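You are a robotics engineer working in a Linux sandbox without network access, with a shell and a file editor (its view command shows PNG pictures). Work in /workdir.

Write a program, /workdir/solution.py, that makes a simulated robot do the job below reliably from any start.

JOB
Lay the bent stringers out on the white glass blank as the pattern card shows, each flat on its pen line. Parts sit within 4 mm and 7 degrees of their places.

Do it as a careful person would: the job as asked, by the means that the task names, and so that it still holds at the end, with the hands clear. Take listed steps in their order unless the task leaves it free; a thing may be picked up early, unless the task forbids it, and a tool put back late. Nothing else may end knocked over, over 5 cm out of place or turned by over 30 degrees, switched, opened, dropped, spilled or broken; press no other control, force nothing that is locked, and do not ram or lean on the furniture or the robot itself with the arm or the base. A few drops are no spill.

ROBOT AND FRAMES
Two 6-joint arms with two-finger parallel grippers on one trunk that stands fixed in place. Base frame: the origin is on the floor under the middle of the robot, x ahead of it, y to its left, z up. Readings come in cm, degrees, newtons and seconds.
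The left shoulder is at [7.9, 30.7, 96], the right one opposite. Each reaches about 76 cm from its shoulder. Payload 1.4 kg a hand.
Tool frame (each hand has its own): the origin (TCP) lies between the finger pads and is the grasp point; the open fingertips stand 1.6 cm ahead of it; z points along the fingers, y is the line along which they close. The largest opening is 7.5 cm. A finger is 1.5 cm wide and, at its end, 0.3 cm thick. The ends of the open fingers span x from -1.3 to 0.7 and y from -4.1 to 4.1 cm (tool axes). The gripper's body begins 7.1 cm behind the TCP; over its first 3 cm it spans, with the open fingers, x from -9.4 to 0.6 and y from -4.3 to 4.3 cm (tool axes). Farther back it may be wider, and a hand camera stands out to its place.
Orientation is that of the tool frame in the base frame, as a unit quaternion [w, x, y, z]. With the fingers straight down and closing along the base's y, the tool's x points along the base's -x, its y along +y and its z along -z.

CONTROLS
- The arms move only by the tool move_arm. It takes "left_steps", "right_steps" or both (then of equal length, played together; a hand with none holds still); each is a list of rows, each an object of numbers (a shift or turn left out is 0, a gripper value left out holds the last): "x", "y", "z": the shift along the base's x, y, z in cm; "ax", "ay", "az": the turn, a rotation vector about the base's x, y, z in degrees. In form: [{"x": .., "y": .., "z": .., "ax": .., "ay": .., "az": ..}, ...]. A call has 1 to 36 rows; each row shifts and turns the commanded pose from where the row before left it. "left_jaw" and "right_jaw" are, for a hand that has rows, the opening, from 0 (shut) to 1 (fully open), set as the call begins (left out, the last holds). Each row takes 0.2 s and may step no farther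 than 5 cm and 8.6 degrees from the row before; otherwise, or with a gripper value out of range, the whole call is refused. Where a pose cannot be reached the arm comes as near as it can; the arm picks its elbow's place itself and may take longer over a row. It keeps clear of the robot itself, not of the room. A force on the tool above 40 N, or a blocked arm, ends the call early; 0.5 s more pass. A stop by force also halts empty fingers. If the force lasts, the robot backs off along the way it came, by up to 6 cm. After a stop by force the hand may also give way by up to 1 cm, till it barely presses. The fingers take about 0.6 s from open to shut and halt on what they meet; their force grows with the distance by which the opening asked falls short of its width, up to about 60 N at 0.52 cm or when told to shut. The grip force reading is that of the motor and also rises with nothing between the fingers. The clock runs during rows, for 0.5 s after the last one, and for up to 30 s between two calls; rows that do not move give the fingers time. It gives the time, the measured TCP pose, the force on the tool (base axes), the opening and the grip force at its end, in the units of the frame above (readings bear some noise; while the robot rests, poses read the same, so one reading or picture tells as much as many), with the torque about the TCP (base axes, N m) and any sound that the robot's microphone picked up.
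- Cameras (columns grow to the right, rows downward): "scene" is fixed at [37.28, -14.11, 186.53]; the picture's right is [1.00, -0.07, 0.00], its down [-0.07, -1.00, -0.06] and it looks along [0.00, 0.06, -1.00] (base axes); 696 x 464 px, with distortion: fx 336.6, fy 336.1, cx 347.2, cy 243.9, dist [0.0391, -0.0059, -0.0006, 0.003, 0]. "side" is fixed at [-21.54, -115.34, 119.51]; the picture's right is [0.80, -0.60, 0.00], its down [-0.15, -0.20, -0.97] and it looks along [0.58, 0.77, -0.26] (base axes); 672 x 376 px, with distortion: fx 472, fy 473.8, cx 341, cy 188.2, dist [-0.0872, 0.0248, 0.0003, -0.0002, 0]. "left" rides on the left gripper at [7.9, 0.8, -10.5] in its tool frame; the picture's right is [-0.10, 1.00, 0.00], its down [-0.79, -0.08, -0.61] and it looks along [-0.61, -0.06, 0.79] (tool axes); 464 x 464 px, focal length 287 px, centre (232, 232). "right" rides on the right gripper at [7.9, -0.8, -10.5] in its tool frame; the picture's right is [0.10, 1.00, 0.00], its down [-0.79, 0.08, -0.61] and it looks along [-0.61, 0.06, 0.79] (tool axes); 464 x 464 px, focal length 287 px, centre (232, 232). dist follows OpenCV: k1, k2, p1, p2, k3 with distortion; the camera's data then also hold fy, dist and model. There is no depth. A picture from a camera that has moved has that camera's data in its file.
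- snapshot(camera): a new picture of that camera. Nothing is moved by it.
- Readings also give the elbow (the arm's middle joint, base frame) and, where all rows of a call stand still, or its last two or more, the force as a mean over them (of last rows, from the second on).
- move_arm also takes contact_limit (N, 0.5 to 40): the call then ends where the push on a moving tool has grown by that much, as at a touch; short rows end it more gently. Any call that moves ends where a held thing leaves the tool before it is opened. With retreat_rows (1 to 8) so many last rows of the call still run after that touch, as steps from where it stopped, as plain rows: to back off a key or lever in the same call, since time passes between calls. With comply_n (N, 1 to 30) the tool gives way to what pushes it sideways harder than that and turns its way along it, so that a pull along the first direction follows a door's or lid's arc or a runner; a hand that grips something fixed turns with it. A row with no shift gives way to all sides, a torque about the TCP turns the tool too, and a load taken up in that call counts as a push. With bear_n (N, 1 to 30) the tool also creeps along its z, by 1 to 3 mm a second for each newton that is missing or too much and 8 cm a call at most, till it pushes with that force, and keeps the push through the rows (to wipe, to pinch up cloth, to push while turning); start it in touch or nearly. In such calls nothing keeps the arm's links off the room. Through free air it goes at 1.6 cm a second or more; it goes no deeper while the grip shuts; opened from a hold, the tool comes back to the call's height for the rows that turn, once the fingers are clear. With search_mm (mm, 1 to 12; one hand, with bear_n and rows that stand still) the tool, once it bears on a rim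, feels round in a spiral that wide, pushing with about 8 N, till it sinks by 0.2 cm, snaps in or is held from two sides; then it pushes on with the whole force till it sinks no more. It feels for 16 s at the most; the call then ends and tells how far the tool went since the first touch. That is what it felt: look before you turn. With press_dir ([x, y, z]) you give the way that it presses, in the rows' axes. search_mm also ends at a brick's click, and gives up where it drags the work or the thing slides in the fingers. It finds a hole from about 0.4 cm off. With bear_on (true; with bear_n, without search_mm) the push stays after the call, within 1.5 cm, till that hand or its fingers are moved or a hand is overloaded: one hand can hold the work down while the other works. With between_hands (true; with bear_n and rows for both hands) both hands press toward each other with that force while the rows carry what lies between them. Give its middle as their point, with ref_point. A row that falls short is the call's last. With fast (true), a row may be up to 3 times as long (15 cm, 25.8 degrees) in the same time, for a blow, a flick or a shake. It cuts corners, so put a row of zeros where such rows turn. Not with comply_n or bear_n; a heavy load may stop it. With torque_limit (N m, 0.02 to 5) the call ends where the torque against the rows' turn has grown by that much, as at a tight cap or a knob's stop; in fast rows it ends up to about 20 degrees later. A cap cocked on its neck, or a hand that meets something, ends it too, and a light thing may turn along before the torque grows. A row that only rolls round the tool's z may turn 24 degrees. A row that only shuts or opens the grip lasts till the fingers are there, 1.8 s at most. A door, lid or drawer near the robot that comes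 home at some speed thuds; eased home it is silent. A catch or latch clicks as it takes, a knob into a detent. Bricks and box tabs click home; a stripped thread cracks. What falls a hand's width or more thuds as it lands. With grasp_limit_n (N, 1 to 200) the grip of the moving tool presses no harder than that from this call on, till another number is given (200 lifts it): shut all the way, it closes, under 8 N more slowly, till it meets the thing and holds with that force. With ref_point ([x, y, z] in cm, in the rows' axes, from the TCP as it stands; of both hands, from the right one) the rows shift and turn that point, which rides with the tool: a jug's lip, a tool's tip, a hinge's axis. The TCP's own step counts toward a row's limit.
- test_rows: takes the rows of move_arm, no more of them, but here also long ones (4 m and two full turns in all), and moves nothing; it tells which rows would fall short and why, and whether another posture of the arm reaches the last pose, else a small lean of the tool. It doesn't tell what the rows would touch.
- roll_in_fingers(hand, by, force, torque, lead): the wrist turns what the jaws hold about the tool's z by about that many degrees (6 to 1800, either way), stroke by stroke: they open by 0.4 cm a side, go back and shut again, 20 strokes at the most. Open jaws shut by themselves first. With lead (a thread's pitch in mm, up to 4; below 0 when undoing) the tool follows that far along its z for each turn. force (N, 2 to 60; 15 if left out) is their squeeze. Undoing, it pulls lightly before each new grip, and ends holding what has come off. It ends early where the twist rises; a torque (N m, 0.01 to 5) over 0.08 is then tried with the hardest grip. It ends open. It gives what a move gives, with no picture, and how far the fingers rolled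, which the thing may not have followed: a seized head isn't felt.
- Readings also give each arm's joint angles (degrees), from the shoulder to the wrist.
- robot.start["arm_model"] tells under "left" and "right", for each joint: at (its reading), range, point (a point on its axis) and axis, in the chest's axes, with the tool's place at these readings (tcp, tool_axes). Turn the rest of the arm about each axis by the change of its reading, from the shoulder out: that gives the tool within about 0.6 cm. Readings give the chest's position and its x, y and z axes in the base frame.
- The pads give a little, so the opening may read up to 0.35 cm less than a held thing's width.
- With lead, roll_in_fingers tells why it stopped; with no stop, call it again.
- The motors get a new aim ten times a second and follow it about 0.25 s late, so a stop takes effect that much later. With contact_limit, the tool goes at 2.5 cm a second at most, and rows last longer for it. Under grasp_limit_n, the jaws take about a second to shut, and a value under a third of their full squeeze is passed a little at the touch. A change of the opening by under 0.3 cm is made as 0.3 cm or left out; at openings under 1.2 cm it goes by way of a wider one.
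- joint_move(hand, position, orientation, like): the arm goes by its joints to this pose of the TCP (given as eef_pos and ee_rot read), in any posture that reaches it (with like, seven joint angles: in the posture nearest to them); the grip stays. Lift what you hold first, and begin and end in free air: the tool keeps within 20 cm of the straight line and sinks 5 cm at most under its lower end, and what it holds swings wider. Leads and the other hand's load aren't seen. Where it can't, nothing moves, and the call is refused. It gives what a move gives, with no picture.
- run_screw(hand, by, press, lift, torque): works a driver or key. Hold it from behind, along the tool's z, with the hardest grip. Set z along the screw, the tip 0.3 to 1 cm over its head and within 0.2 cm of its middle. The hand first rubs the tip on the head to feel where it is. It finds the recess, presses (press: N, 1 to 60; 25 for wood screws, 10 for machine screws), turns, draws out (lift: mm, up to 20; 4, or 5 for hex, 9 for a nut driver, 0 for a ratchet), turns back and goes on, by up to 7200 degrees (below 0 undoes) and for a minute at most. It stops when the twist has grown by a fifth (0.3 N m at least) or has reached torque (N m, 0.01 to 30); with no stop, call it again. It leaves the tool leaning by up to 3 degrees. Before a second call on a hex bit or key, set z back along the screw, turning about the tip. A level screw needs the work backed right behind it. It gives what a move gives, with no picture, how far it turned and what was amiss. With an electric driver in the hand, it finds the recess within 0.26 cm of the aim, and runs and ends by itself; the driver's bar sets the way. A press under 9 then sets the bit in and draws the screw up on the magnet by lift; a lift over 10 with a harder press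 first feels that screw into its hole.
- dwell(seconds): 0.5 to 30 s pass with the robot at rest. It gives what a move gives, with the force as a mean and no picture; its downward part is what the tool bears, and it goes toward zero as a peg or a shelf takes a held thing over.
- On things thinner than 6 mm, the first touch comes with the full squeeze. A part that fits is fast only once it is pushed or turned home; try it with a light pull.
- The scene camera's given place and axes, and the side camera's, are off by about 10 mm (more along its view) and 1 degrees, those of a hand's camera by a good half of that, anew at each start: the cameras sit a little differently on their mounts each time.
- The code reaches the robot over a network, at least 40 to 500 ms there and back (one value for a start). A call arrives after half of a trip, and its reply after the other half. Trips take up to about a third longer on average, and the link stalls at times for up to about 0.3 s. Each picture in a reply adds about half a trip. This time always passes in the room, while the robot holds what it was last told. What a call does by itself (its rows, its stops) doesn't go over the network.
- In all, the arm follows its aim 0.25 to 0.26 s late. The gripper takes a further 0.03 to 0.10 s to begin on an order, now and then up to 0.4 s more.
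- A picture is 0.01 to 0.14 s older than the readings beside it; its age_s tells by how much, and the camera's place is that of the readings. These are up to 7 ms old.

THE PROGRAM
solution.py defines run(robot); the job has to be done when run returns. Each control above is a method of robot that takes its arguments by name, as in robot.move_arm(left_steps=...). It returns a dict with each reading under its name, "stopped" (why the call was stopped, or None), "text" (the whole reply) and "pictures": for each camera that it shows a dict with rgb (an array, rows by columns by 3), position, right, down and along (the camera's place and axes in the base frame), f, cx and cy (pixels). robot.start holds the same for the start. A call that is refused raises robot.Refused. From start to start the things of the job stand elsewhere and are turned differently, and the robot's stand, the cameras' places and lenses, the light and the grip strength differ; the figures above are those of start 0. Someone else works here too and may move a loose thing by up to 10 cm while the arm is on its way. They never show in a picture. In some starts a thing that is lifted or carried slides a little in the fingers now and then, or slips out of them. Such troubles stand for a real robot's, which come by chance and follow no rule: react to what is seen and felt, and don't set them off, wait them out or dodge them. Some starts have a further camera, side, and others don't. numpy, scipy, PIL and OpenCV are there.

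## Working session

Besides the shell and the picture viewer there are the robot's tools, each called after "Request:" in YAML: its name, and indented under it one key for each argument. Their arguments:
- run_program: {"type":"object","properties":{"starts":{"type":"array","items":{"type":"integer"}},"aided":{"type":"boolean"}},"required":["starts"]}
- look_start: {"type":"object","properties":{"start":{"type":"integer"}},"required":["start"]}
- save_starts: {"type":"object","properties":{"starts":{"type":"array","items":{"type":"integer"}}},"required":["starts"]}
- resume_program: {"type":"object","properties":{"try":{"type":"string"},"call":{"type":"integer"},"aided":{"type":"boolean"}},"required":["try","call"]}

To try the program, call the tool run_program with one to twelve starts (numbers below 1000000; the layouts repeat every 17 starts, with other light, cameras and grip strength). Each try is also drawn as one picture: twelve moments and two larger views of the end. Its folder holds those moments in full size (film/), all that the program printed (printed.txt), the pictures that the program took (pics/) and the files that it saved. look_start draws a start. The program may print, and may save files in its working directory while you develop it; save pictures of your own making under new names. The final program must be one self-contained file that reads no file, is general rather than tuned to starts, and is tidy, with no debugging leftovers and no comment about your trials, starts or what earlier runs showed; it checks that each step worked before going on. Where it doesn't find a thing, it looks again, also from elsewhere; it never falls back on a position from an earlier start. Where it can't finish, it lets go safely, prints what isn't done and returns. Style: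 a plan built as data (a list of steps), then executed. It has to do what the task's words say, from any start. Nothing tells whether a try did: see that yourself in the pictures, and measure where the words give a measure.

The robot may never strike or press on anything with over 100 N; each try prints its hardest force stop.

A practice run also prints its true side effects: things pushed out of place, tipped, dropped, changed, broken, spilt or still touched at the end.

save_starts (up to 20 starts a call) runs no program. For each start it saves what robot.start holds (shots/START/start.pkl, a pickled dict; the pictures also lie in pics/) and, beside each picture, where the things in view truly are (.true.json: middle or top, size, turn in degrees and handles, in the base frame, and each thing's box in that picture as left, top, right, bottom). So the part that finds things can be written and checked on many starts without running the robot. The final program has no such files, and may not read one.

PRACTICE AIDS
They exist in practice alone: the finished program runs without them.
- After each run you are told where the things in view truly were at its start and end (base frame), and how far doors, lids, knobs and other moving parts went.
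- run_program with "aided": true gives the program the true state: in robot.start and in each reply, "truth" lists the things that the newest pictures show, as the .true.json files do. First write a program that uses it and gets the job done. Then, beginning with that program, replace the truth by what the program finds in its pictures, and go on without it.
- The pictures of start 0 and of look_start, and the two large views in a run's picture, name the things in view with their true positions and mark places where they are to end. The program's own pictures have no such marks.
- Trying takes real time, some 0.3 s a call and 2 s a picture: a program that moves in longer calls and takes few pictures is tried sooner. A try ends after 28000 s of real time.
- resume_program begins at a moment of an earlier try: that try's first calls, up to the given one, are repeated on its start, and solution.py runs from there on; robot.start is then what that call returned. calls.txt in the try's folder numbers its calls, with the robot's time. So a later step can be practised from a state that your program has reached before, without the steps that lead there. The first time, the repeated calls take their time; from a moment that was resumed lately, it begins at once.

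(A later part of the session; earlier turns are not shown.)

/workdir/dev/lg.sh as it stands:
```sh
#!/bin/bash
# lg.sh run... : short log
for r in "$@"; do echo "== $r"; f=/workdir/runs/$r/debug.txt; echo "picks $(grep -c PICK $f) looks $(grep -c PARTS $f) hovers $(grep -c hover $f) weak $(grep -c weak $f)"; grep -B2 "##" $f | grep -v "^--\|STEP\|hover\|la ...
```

Request:
run_program:
  starts: [39,41,44,46,48,50]

```text
start 39: the program ran to its end; ended at 1156 s after 618 calls; force stops 0; side effects: none; picture: runs/025_start39/film.png
truly, at the start (base frame, cm): white glass blank middle [43.5, -2.5, 74.5], turned -90.0 degrees; long corner stringer middle [32.1, 21.0, 76.2], turned -6.0 degrees; long corner stringer middle [41.5, 10.9, 75.0], turned 170.0 degrees; long corner stringer middle [39.6, 5.8, 74.6], turned 172.0 degrees; long corner stringer middle [49.4, 28.6, 75.8], turned -57.0 degrees; hook stringer middle [33.1, 20.3, 75.8], turned -102.0 degrees; hook stringer middle [40.9, 18.5, 75.8], turned -102.0 degrees; short corner stringer middle [29.6, -11.1, 74.2], turned -75.0 degrees; short corner stringer middle [35.6, -7.6, 75.0], turned -31.0 degrees; short corner stringer middle [49.8, -26.7, 75.8], turned 9.0 degrees; short corner stringer middle [49.2, -26.2, 75.8], turned -38.0 degrees; square loop stringer middle [49.7, -8.2, 74.9], turned -156.0 degrees; square loop stringer middle [35.8, -11.5, 74.9], turned 6.0 degrees; zigzag stringer middle [46.4, -38.2, 75.8], turned -83.0 degrees; zigzag stringer middle [51.2, -37.7, 75.8], turned -83.0 degrees; ribbed cooling slab middle [40.3, 25.8, 74.8], turned -102.0 degrees
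truly, at the end (base frame, cm): white glass blank middle [43.5, -2.5, 74.5], turned -90.0 degrees; long corner stringer middle [50.4, -9.4, 74.9], turned -90.0 degrees; long corner stringer middle [36.5, 4.6, 74.9], turned 90.0 degrees; long corner stringer middle [36.6, -9.3, 74.9], turned 180.0 degrees; long corner stringer middle [50.5, 4.6, 74.9], turned 0.0 degrees; hook stringer middle [44.4, -3.4, 74.9], turned 0.0 degrees; hook stringer middle [42.8, -1.7, 74.9], turned 180.0 degrees; short corner stringer middle [35.5, -10.7, 74.9], turned -180.0 degrees; short corner stringer middle [35.2, 5.7, 74.9], turned 90.0 degrees; short corner stringer middle [51.6, -10.7, 74.9], turned -90.0 degrees; short corner stringer middle [51.7, 5.9, 74.9], turned -1.0 degrees; square loop stringer middle [35.6, -2.5, 74.9], turned 180.0 degrees; square loop stringer middle [51.5, -2.4, 74.9], turned 0.0 degrees; zigzag stringer middle [43.6, 4.7, 74.9], turned 89.0 degrees; zigzag stringer middle [43.6, -9.7, 74.9], turned -90.0 degrees; ribbed cooling slab middle [42.4, -33.8, 74.8], turned -83.0 degrees
Trouble: the fingers do not hold the red stringer; they are 0.59 cm apart
Trouble: the fingers do not hold the red stringer; they are 0.59 cm apart

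start 41: the program ran to its end; ended at 974 s after 483 calls; force stops 0; side effects: none; picture: runs/025_start41/film.png
truly, at the start (base frame, cm): white glass blank middle [43.5, -7.5, 74.5], turned -90.0 degrees; long corner stringer middle [52.4, 32.0, 75.2], turned -62.0 degrees; long corner stringer middle [38.5, 31.3, 75.4], turned 49.0 degrees; long corner stringer middle [51.3, 10.0, 74.7], turned 178.0 degrees; long corner stringer middle [52.7, 27.8, 75.8], turned -55.0 degrees; hook stringer middle [36.8, 18.8, 75.8], turned -100.0 degrees; hook stringer middle [44.6, 17.4, 75.8], turned -100.0 degrees; short corner stringer middle [48.4, -26.2, 75.7], turned -175.0 degrees; short corner stringer middle [29.7, -11.1, 74.5], turned 77.0 degrees; short corner stringer middle [33.1, -17.7, 74.9], turned 145.0 degrees; short corner stringer middle [49.9, -27.5, 75.8], turned -41.0 degrees; square loop stringer middle [46.5, -25.0, 75.7], turned -177.0 degrees; square loop stringer middle [34.4, -18.2, 75.0], turned 146.0 degrees; zigzag stringer middle [46.6, -39.4, 75.8], turned -86.0 degrees; zigzag stringer middle [51.4, -39.0, 75.8], turned -86.0 degrees; ribbed cooling slab middle [43.7, 24.6, 74.8], turned -100.0 degrees
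truly, at the end (base frame, cm): white glass blank middle [43.6, -7.5, 74.5], turned -90.0 degrees; long corner stringer middle [50.7, -14.4, 74.9], turned -90.0 degrees; long corner stringer middle [36.5, -0.6, 74.9], turned 90.0 degrees; long corner stringer middle [36.5, -14.5, 74.9], turned -180.0 degrees; long corner stringer middle [50.5, -0.5, 74.9], turned 0.0 degrees; hook stringer middle [44.4, -8.5, 74.9], turned -1.0 degrees; hook stringer middle [42.7, -6.8, 74.9], turned 179.0 degrees; short corner stringer middle [35.3, -15.8, 74.9], turned -180.0 degrees; short corner stringer middle [35.2, 0.6, 74.9], turned 91.0 degrees; short corner stringer middle [51.7, -15.6, 74.9], turned -89.0 degrees; short corner stringer middle [51.7, 0.7, 74.9], turned 0.0 degrees; square loop stringer middle [35.6, -7.5, 74.9], turned 180.0 degrees; square loop stringer middle [51.7, -7.5, 74.9], turned 0.0 degrees; zigzag stringer middle [43.5, -0.3, 74.9], turned 90.0 degrees; zigzag stringer middle [43.4, -14.8, 74.9], turned -90.0 degrees; matchbox middle [38.0, 60.0, 74.9], turned -20.0 degrees
Trouble: the fingers do not hold the green stringer; they are 0.00 cm apart

start 44: the program ran to its end; ended at 1069 s after 576 calls; force stops 0; side effects: none; picture: runs/025_start44/film.png
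truly, at the start (base frame, cm): white glass blank middle [42.8, -11.5, 74.7], turned -18.0 degrees; long corner stringer middle [47.2, 2.3, 74.2], turned 2.0 degrees; long corner stringer middle [46.3, -5.4, 75.2], turned 151.0 degrees; long corner stringer middle [37.9, 6.4, 74.1], turned 40.0 degrees; long corner stringer middle [53.2, 21.9, 75.8], turned -47.0 degrees; hook stringer middle [38.8, 10.7, 75.8], turned -91.0 degrees; hook stringer middle [46.8, 10.5, 75.8], turned -91.0 degrees; short corner stringer middle [52.8, -57.1, 74.1], turned -108.0 degrees; short corner stringer middle [39.6, -29.0, 74.9], turned 119.0 degrees; short corner stringer middle [34.3, -22.6, 74.2], turned 11.0 degrees; short corner stringer middle [51.1, -33.2, 75.8], turned -47.0 degrees; square loop stringer middle [31.6, -49.9, 74.6], turned -140.0 degrees; zigzag stringer middle [46.6, -44.7, 75.8], turned -92.0 degrees; zigzag stringer middle [51.4, -44.8, 75.8], turned -92.0 degrees; ribbed cooling slab middle [43.2, -39.6, 74.8], turned -92.0 degrees; matchbox middle [43.0, 55.0, 74.9], turned -20.0 degrees
truly, at the end (base frame, cm): white glass blank middle [42.8, -11.8, 74.5], turned -20.0 degrees; long corner stringer middle [51.8, -7.7, 74.9], turned -21.0 degrees; long corner stringer middle [33.9, -16.0, 74.9], turned 160.0 degrees; long corner stringer middle [47.1, -20.7, 74.9], turned -110.0 degrees; long corner stringer middle [38.8, -2.7, 74.9], turned 69.0 degrees; hook stringer middle [41.8, -12.2, 74.9], turned -110.0 degrees; hook stringer middle [43.8, -11.3, 74.9], turned 69.0 degrees; short corner stringer middle [32.4, -16.7, 74.9], turned 160.0 degrees; short corner stringer middle [53.2, -7.0, 74.9], turned -20.0 degrees; short corner stringer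 middle [37.9, -1.4, 74.9], turned 71.0 degrees; short corner stringer middle [47.8, -22.4, 74.9], turned -109.0 degrees; square loop stringer middle [40.2, -19.3, 74.9], turned -110.0 degrees; square loop stringer middle [45.6, -4.3, 74.9], turned 69.0 degrees; zigzag stringer middle [49.7, -14.3, 74.9], turned -20.0 degrees; zigzag stringer middle [35.9, -9.4, 74.9], turned 160.0 degrees; matchbox middle [43.0, 55.0, 74.9], turned -20.0 degrees

start 46: the program ran to its end; ended at 916 s after 569 calls; force stops 0; side effects: none; picture: runs/025_start46/film.png
truly, at the start (base frame, cm): white glass blank middle [38.6, -12.3, 74.5], turned 92.0 degrees; long corner stringer middle [33.2, -1.6, 74.9], turned -133.0 degrees; long corner stringer middle [46.2, 34.4, 74.9], turned 10.0 degrees; long corner stringer middle [34.2, 2.7, 74.6], turned 101.0 degrees; long corner stringer middle [47.2, 26.3, 75.8], turned -67.0 degrees; hook stringer middle [29.7, 20.9, 75.8], turned -112.0 degrees; hook stringer middle [37.1, 17.9, 75.8], turned -112.0 degrees; short corner stringer middle [33.7, -27.7, 75.0], turned -167.0 degrees; short corner stringer middle [32.6, -11.2, 74.9], turned 41.0 degrees; short corner stringer middle [49.1, -14.3, 74.9], turned -23.0 degrees; short corner stringer middle [41.9, -31.8, 75.8], turned -44.0 degrees; square loop stringer middle [36.7, -48.2, 75.6], turned 123.0 degrees; square loop stringer middle [33.0, -32.9, 75.8], turned 176.0 degrees; zigzag stringer middle [38.0, -43.5, 75.8], turned -89.0 degrees; zigzag stringer middle [42.8, -43.4, 75.8], turned -89.0 degrees; ribbed cooling slab middle [34.3, -38.6, 74.8], turned -89.0 degrees
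truly, at the end (base frame, cm): white glass blank middle [38.6, -12.3, 74.5], turned 92.0 degrees; long corner stringer middle [31.9, -19.5, 74.9], turned -179.0 degrees; long corner stringer middle [45.9, -19.1, 74.9], turned -88.0 degrees; long corner stringer middle [31.3, -5.6, 74.9], turned 91.0 degrees; long corner stringer middle [45.4, -4.9, 74.9], turned 2.0 degrees; hook stringer middle [39.6, -13.0, 74.9], turned 2.0 degrees; hook stringer middle [37.7, -11.5, 74.9], turned -178.0 degrees; short corner stringer middle [30.8, -20.8, 74.9], turned -177.0 degrees; short corner stringer middle [30.2, -4.4, 74.9], turned 92.0 degrees; short corner stringer middle [46.5, -3.9, 74.9], turned 1.0 degrees; short corner stringer middle [47.2, -20.3, 74.9], turned -88.0 degrees; square loop stringer middle [30.4, -12.6, 74.9], turned -178.0 degrees; square loop stringer middle [46.7, -12.2, 74.9], turned 0.0 degrees; zigzag stringer middle [38.4, -5.2, 74.9], turned 92.0 degrees; zigzag stringer middle [38.8, -19.5, 74.9], turned -89.0 degrees; ribbed cooling slab middle [34.4, -38.6, 74.8], turned -88.0 degrees

start 48: the program ran to its end; ended at 964 s after 595 calls; force stops 0; side effects: none; picture: runs/025_start48/film.png
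truly, at the start (base frame, cm): white glass blank middle [49.6, -2.8, 74.5], turned -90.0 degrees; long corner stringer middle [48.0, 22.6, 75.9], turned -14.0 degrees; long corner stringer middle [38.3, 10.4, 75.1], turned -46.0 degrees; long corner stringer middle [41.8, 5.6, 74.5], turned 180.0 degrees; long corner stringer middle [56.6, 30.4, 75.8], turned -45.0 degrees; hook stringer middle [42.6, 18.7, 75.8], turned -90.0 degrees; hook stringer middle [50.6, 18.8, 75.8], turned -90.0 degrees; short corner stringer middle [53.2, 2.4, 74.9], turned 20.0 degrees; short corner stringer middle [47.1, -13.6, 74.9], turned -96.0 degrees; short corner stringer middle [36.0, 1.1, 74.2], turned -58.0 degrees; short corner stringer middle [55.1, -32.6, 75.8], turned -33.0 degrees; square loop stringer middle [60.9, -44.0, 75.1], turned 22.0 degrees; square loop stringer middle [49.0, 0.5, 74.9], turned -72.0 degrees; zigzag stringer middle [53.4, -44.8, 75.8], turned -78.0 degrees; zigzag stringer middle [58.1, -43.8, 75.8], turned -78.0 degrees; ribbed cooling slab middle [48.9, -40.7, 74.8], turned -78.0 degrees
truly, at the end (base frame, cm): white glass blank middle [49.6, -2.8, 74.5], turned -90.0 degrees; long corner stringer middle [42.4, 4.2, 74.9], turned 90.0 degrees; long corner stringer middle [56.6, -9.7, 74.9], turned -89.0 degrees; long corner stringer middle [42.6, -9.9, 74.9], turned -179.0 degrees; long corner stringer middle [56.6, 4.3, 74.9], turned 0.0 degrees; hook stringer middle [50.4, -3.6, 74.9], turned 1.0 degrees; hook stringer middle [48.9, -2.0, 74.9], turned -180.0 degrees; short corner stringer middle [41.4, 5.3, 74.9], turned 90.0 degrees; short corner stringer middle [57.8, -11.1, 74.9], turned -90.0 degrees; short corner stringer middle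 [57.8, 5.4, 74.9], turned 0.0 degrees; short corner stringer middle [41.5, -11.0, 74.9], turned 180.0 degrees; square loop stringer middle [57.8, -2.8, 74.9], turned 1.0 degrees; square loop stringer middle [41.5, -2.9, 74.9], turned -179.0 degrees; zigzag stringer middle [49.8, -10.0, 74.9], turned -89.0 degrees; zigzag stringer middle [49.7, 4.4, 74.9], turned 91.0 degrees; matchbox middle [43.0, 60.0, 74.9], turned -20.0 degrees

start 50: the program ran to its end; ended at 794 s after 470 calls; force stops 1, the hardest at 40 N; side effects: none; picture: runs/025_start50/film.png
truly, at the start (base frame, cm): white glass blank middle [35.9, -8.6, 74.5], turned 87.0 degrees; long corner stringer middle [42.6, 11.7, 75.1], turned 60.0 degrees; long corner stringer middle [24.0, -3.4, 74.5], turned 75.0 degrees; long corner stringer middle [32.4, 12.7, 75.1], turned -14.0 degrees; long corner stringer middle [46.9, 26.0, 75.8], turned -58.0 degrees; hook stringer middle [30.6, 17.8, 75.8], turned -103.0 degrees; hook stringer middle [38.4, 16.0, 75.8], turned -103.0 degrees; short corner stringer middle [35.9, -20.6, 75.1], turned -10.0 degrees; short corner stringer middle [38.1, -21.8, 74.5], turned 0.0 degrees; short corner stringer middle [41.3, -49.0, 75.1], turned -144.0 degrees; short corner stringer middle [47.1, -32.4, 75.8], turned -51.0 degrees; square loop stringer middle [30.1, -26.7, 74.9], turned -163.0 degrees; square loop stringer middle [49.9, -46.4, 74.8], turned -4.0 degrees; zigzag stringer middle [41.8, -43.5, 75.8], turned -96.0 degrees; zigzag stringer middle [46.6, -44.0, 75.8], turned -96.0 degrees; ribbed cooling slab middle [37.8, 23.2, 74.8], turned -103.0 degrees
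truly, at the end (base frame, cm): white glass blank middle [35.9, -8.6, 74.5], turned 87.0 degrees; long corner stringer middle [28.7, -15.2, 74.9], turned 177.0 degrees; long corner stringer middle [29.3, -1.2, 74.9], turned 87.0 degrees; long corner stringer middle [42.6, -16.0, 74.9], turned -93.0 degrees; long corner stringer middle [43.4, -2.0, 74.9], turned -3.0 degrees; hook stringer middle [36.7, -9.3, 74.9], turned -4.0 degrees; hook stringer middle [35.2, -7.7, 74.9], turned 176.0 degrees; short corner stringer middle [27.3, -16.2, 74.9], turned 177.0 degrees; short corner stringer middle [28.2, 0.0, 74.9], turned 87.0 degrees; short corner stringer middle [43.7, -17.3, 74.9], turned -92.0 degrees; short corner stringer middle [44.6, -1.0, 74.9], turned -3.0 degrees; square loop stringer middle [27.7, -8.1, 74.9], turned 177.0 degrees; square loop stringer middle [44.0, -9.1, 74.9], turned -3.0 degrees; zigzag stringer middle [36.4, -1.5, 74.9], turned 86.0 degrees; zigzag stringer middle [35.5, -15.8, 74.9], turned -93.0 degrees; matchbox middle [33.0, 60.0, 74.9], turned -20.0 degrees
Trouble: the arm stopped: stopped in row 2 (right hand): the force on the tool passed its limit at 40 N (the readings are from after the stop); the commanded pose is now the measured one
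```

```bash
cd /workdir/dev; ./lg.sh 025_start39 025_start41 025_start44 025_start46 025_start48 025_start50
```

```text
== 025_start39
picks 21 looks 7 hovers 56 weak 0
[403] PICK v67 red [ 49.2 -27.4  75.9] ->3 right cost 3.2 open 1.7 pr True z [ 0.41  0.07 -0.91] share 0.94 moved 0.08 1.4
[409]   shut w 0.59 off [ 0.11 -0.08  0.57] F [-6.  1.  6.]
[409] ##  red 0.59 cm apart
[421] PICK v72 red [ 49.2 -27.4  76. ] ->3 right cost 4.7 open 1.7 pr True z [ 0.4   0.07 -0.92] share 0.94 moved 0.02 0.1
[427]   shut w 0.59 off [-0.11  0.02  0.62] F [-1. -1.  2.]
[427] ##  red 0.59 cm apart
[2] STEP find the blank and the slabs
[502] CHECK 12 0:0.15/1 2:0.14/0 4:0.15/0 5:0.21/1 6:0.14/0 7:0.17/0 8:0.13/0 9:0.10/0 10:0.10/1 11:0.17/0 12:0.15/0 13:0.06/0
[582] CHECK 13 0:0.17/1 2:0.16/0 3:0.19/1 4:0.17/1 5:0.23/1 6:0.15/1 7:0.15/0 8:0.15/0 9:0.08/0 10:0.09/1 11:0.16/0 12:0.16/0 13:0.06/0
[616] CHECK 14 0:0.16/1 1:0.14/0 2:0.16/0 3:0.20/1 4:0.16/1 5:0.20/1 6:0.17/1 7:0.17/0 8:0.15/0 9:0.09/0 10:0.09/1 11:0.17/0 12:0.13/0 13:0.06/0
[618] END 14 [43.51 -2.44 74.84] t=1028
== 025_start41
picks 17 looks 4 hovers 42 weak 0
[275] PICK v41 green [ 46.2 -25.   75.8] ->11 right cost 1.6 open 1.7 pr False z [ 0.05  0.   -1.  ] share 0.97 moved 0.05 3.9
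[280]   shut w 0.00 off [ 0.1  -0.1   0.15] F [1. 0. 0.]
[280] ##  green 0.00 cm apart
[2] STEP find the blank and the slabs
[427] CHECK 12 0:0.17/0 1:0.12/1 2:0.03/0 3:0.01/0 6:0.06/0 7:0.10/0 8:0.08/0 9:0.11/1 10:0.04/0 11:0.16/0 12:0.12/1 13:0.12/1
[481] CHECK 14 0:0.16/0 1:0.13/1 2:0.03/1 3:0.04/0 4:0.07/0 5:0.05/1 6:0.06/0 7:0.10/0 8:0.06/0 9:0.11/1 10:0.03/0 11:0.16/0 12:0.13/1 13:0.13/1
[483] END 14 [43.37 -7.55 74.87] t=880
== 025_start44
picks 16 looks 6 hovers 43 weak 3
[2] STEP find the blank and the slabs
[426] find blank [42.93 18.97 76.3 ] 0.769384574733685
[561] find blank [ 42.93 -12.03  74.8 ] 0.8869919261522422
[574] CHECK 14 0:0.17/1 1:0.17/0 2:0.21/1 3:0.22/0 4:0.13/1 5:0.13/1 6:0.10/0 7:0.14/1 8:0.18/1 9:0.08/0 10:0.10/0 11:0.18/0 12:0.17/1 13:0.15/0
[576] END 14 [ 42.68 -11.69  74.92] t=1237
== 025_start46
picks 20 looks 4 hovers 52 weak 1
[2] STEP find the blank and the slabs
[444] CHECK 13 0:0.09/0 1:0.08/0 2:0.17/0 3:0.09/1 4:0.10/1 5:0.14/1 6:0.19/1 7:0.17/1 8:0.10/2 9:0.24/0 10:0.04/1 12:0.15/0 13:0.19/1
[477] CHECK 11 1:0.18/0 2:0.10/0 3:0.20/1 4:0.10/1 5:0.17/1 6:0.12/1 7:0.17/1 8:0.22/2 10:0.20/1 12:0.19/0 13:0.04/1
[567] CHECK 14 0:0.06/0 1:0.09/0 2:0.18/1 3:0.07/1 4:0.08/1 5:0.14/1 6:0.17/1 7:0.15/0 8:0.11/2 9:0.09/0 10:0.07/1 11:0.17/1 12:0.14/0 13:0.17/1
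[569] END 14 [ 38.55 -12.37  74.89] t=880
== 025_start48
picks 20 looks 4 hovers 58 weak 0
[2] STEP find the blank and the slabs
[526] CHECK 12 0:0.08/0 1:0.16/0 2:0.15/0 3:0.10/0 4:0.11/1 6:0.03/1 7:0.16/0 8:0.21/1 9:0.23/0 10:0.20/0 11:0.12/0 13:0.16/0
[585] CHECK 14 0:0.13/0 1:0.14/0 2:0.16/1 3:0.08/0 4:0.16/1 5:0.13/0 6:0.04/1 7:0.14/1 8:0.19/1 9:0.21/0 10:0.18/0 11:0.08/0 12:0.08/0 13:0.12/0
[595] END 14 [49.6  -2.87 74.87] t=1009
== 025_start50
picks 16 looks 6 hovers 38 weak 0
[113] PICK v9 red [ 37.3 -22.6  74.4] ->3 right cost 0.5 open 1.7 pr True z [ 0.    0.2  -0.98] share 0.97 moved 0.04 0.4
[118] ## arm stopped: stopped in row 2 (right hand): 
[2] STEP find the blank and the slabs
[421] CHECK 13 0:0.10/0 1:0.02/1 2:0.09/0 3:0.11/1 4:0.03/0 5:0.05/1 6:0.21/0 7:0.14/0 9:0.12/1 10:0.18/0 11:0.10/0 12:0.16/1 13:0.06/0
[459] CHECK 14 0:0.11/0 1:0.07/1 2:0.06/0 3:0.09/1 4:0.05/0 5:0.07/1 6:0.20/0 7:0.17/0 8:0.01/0 9:0.10/0 10:0.16/1 11:0.13/0 12:0.20/0 13:0.04/0
[470] END 14 [35.86 -8.63 74.92] t=678
```

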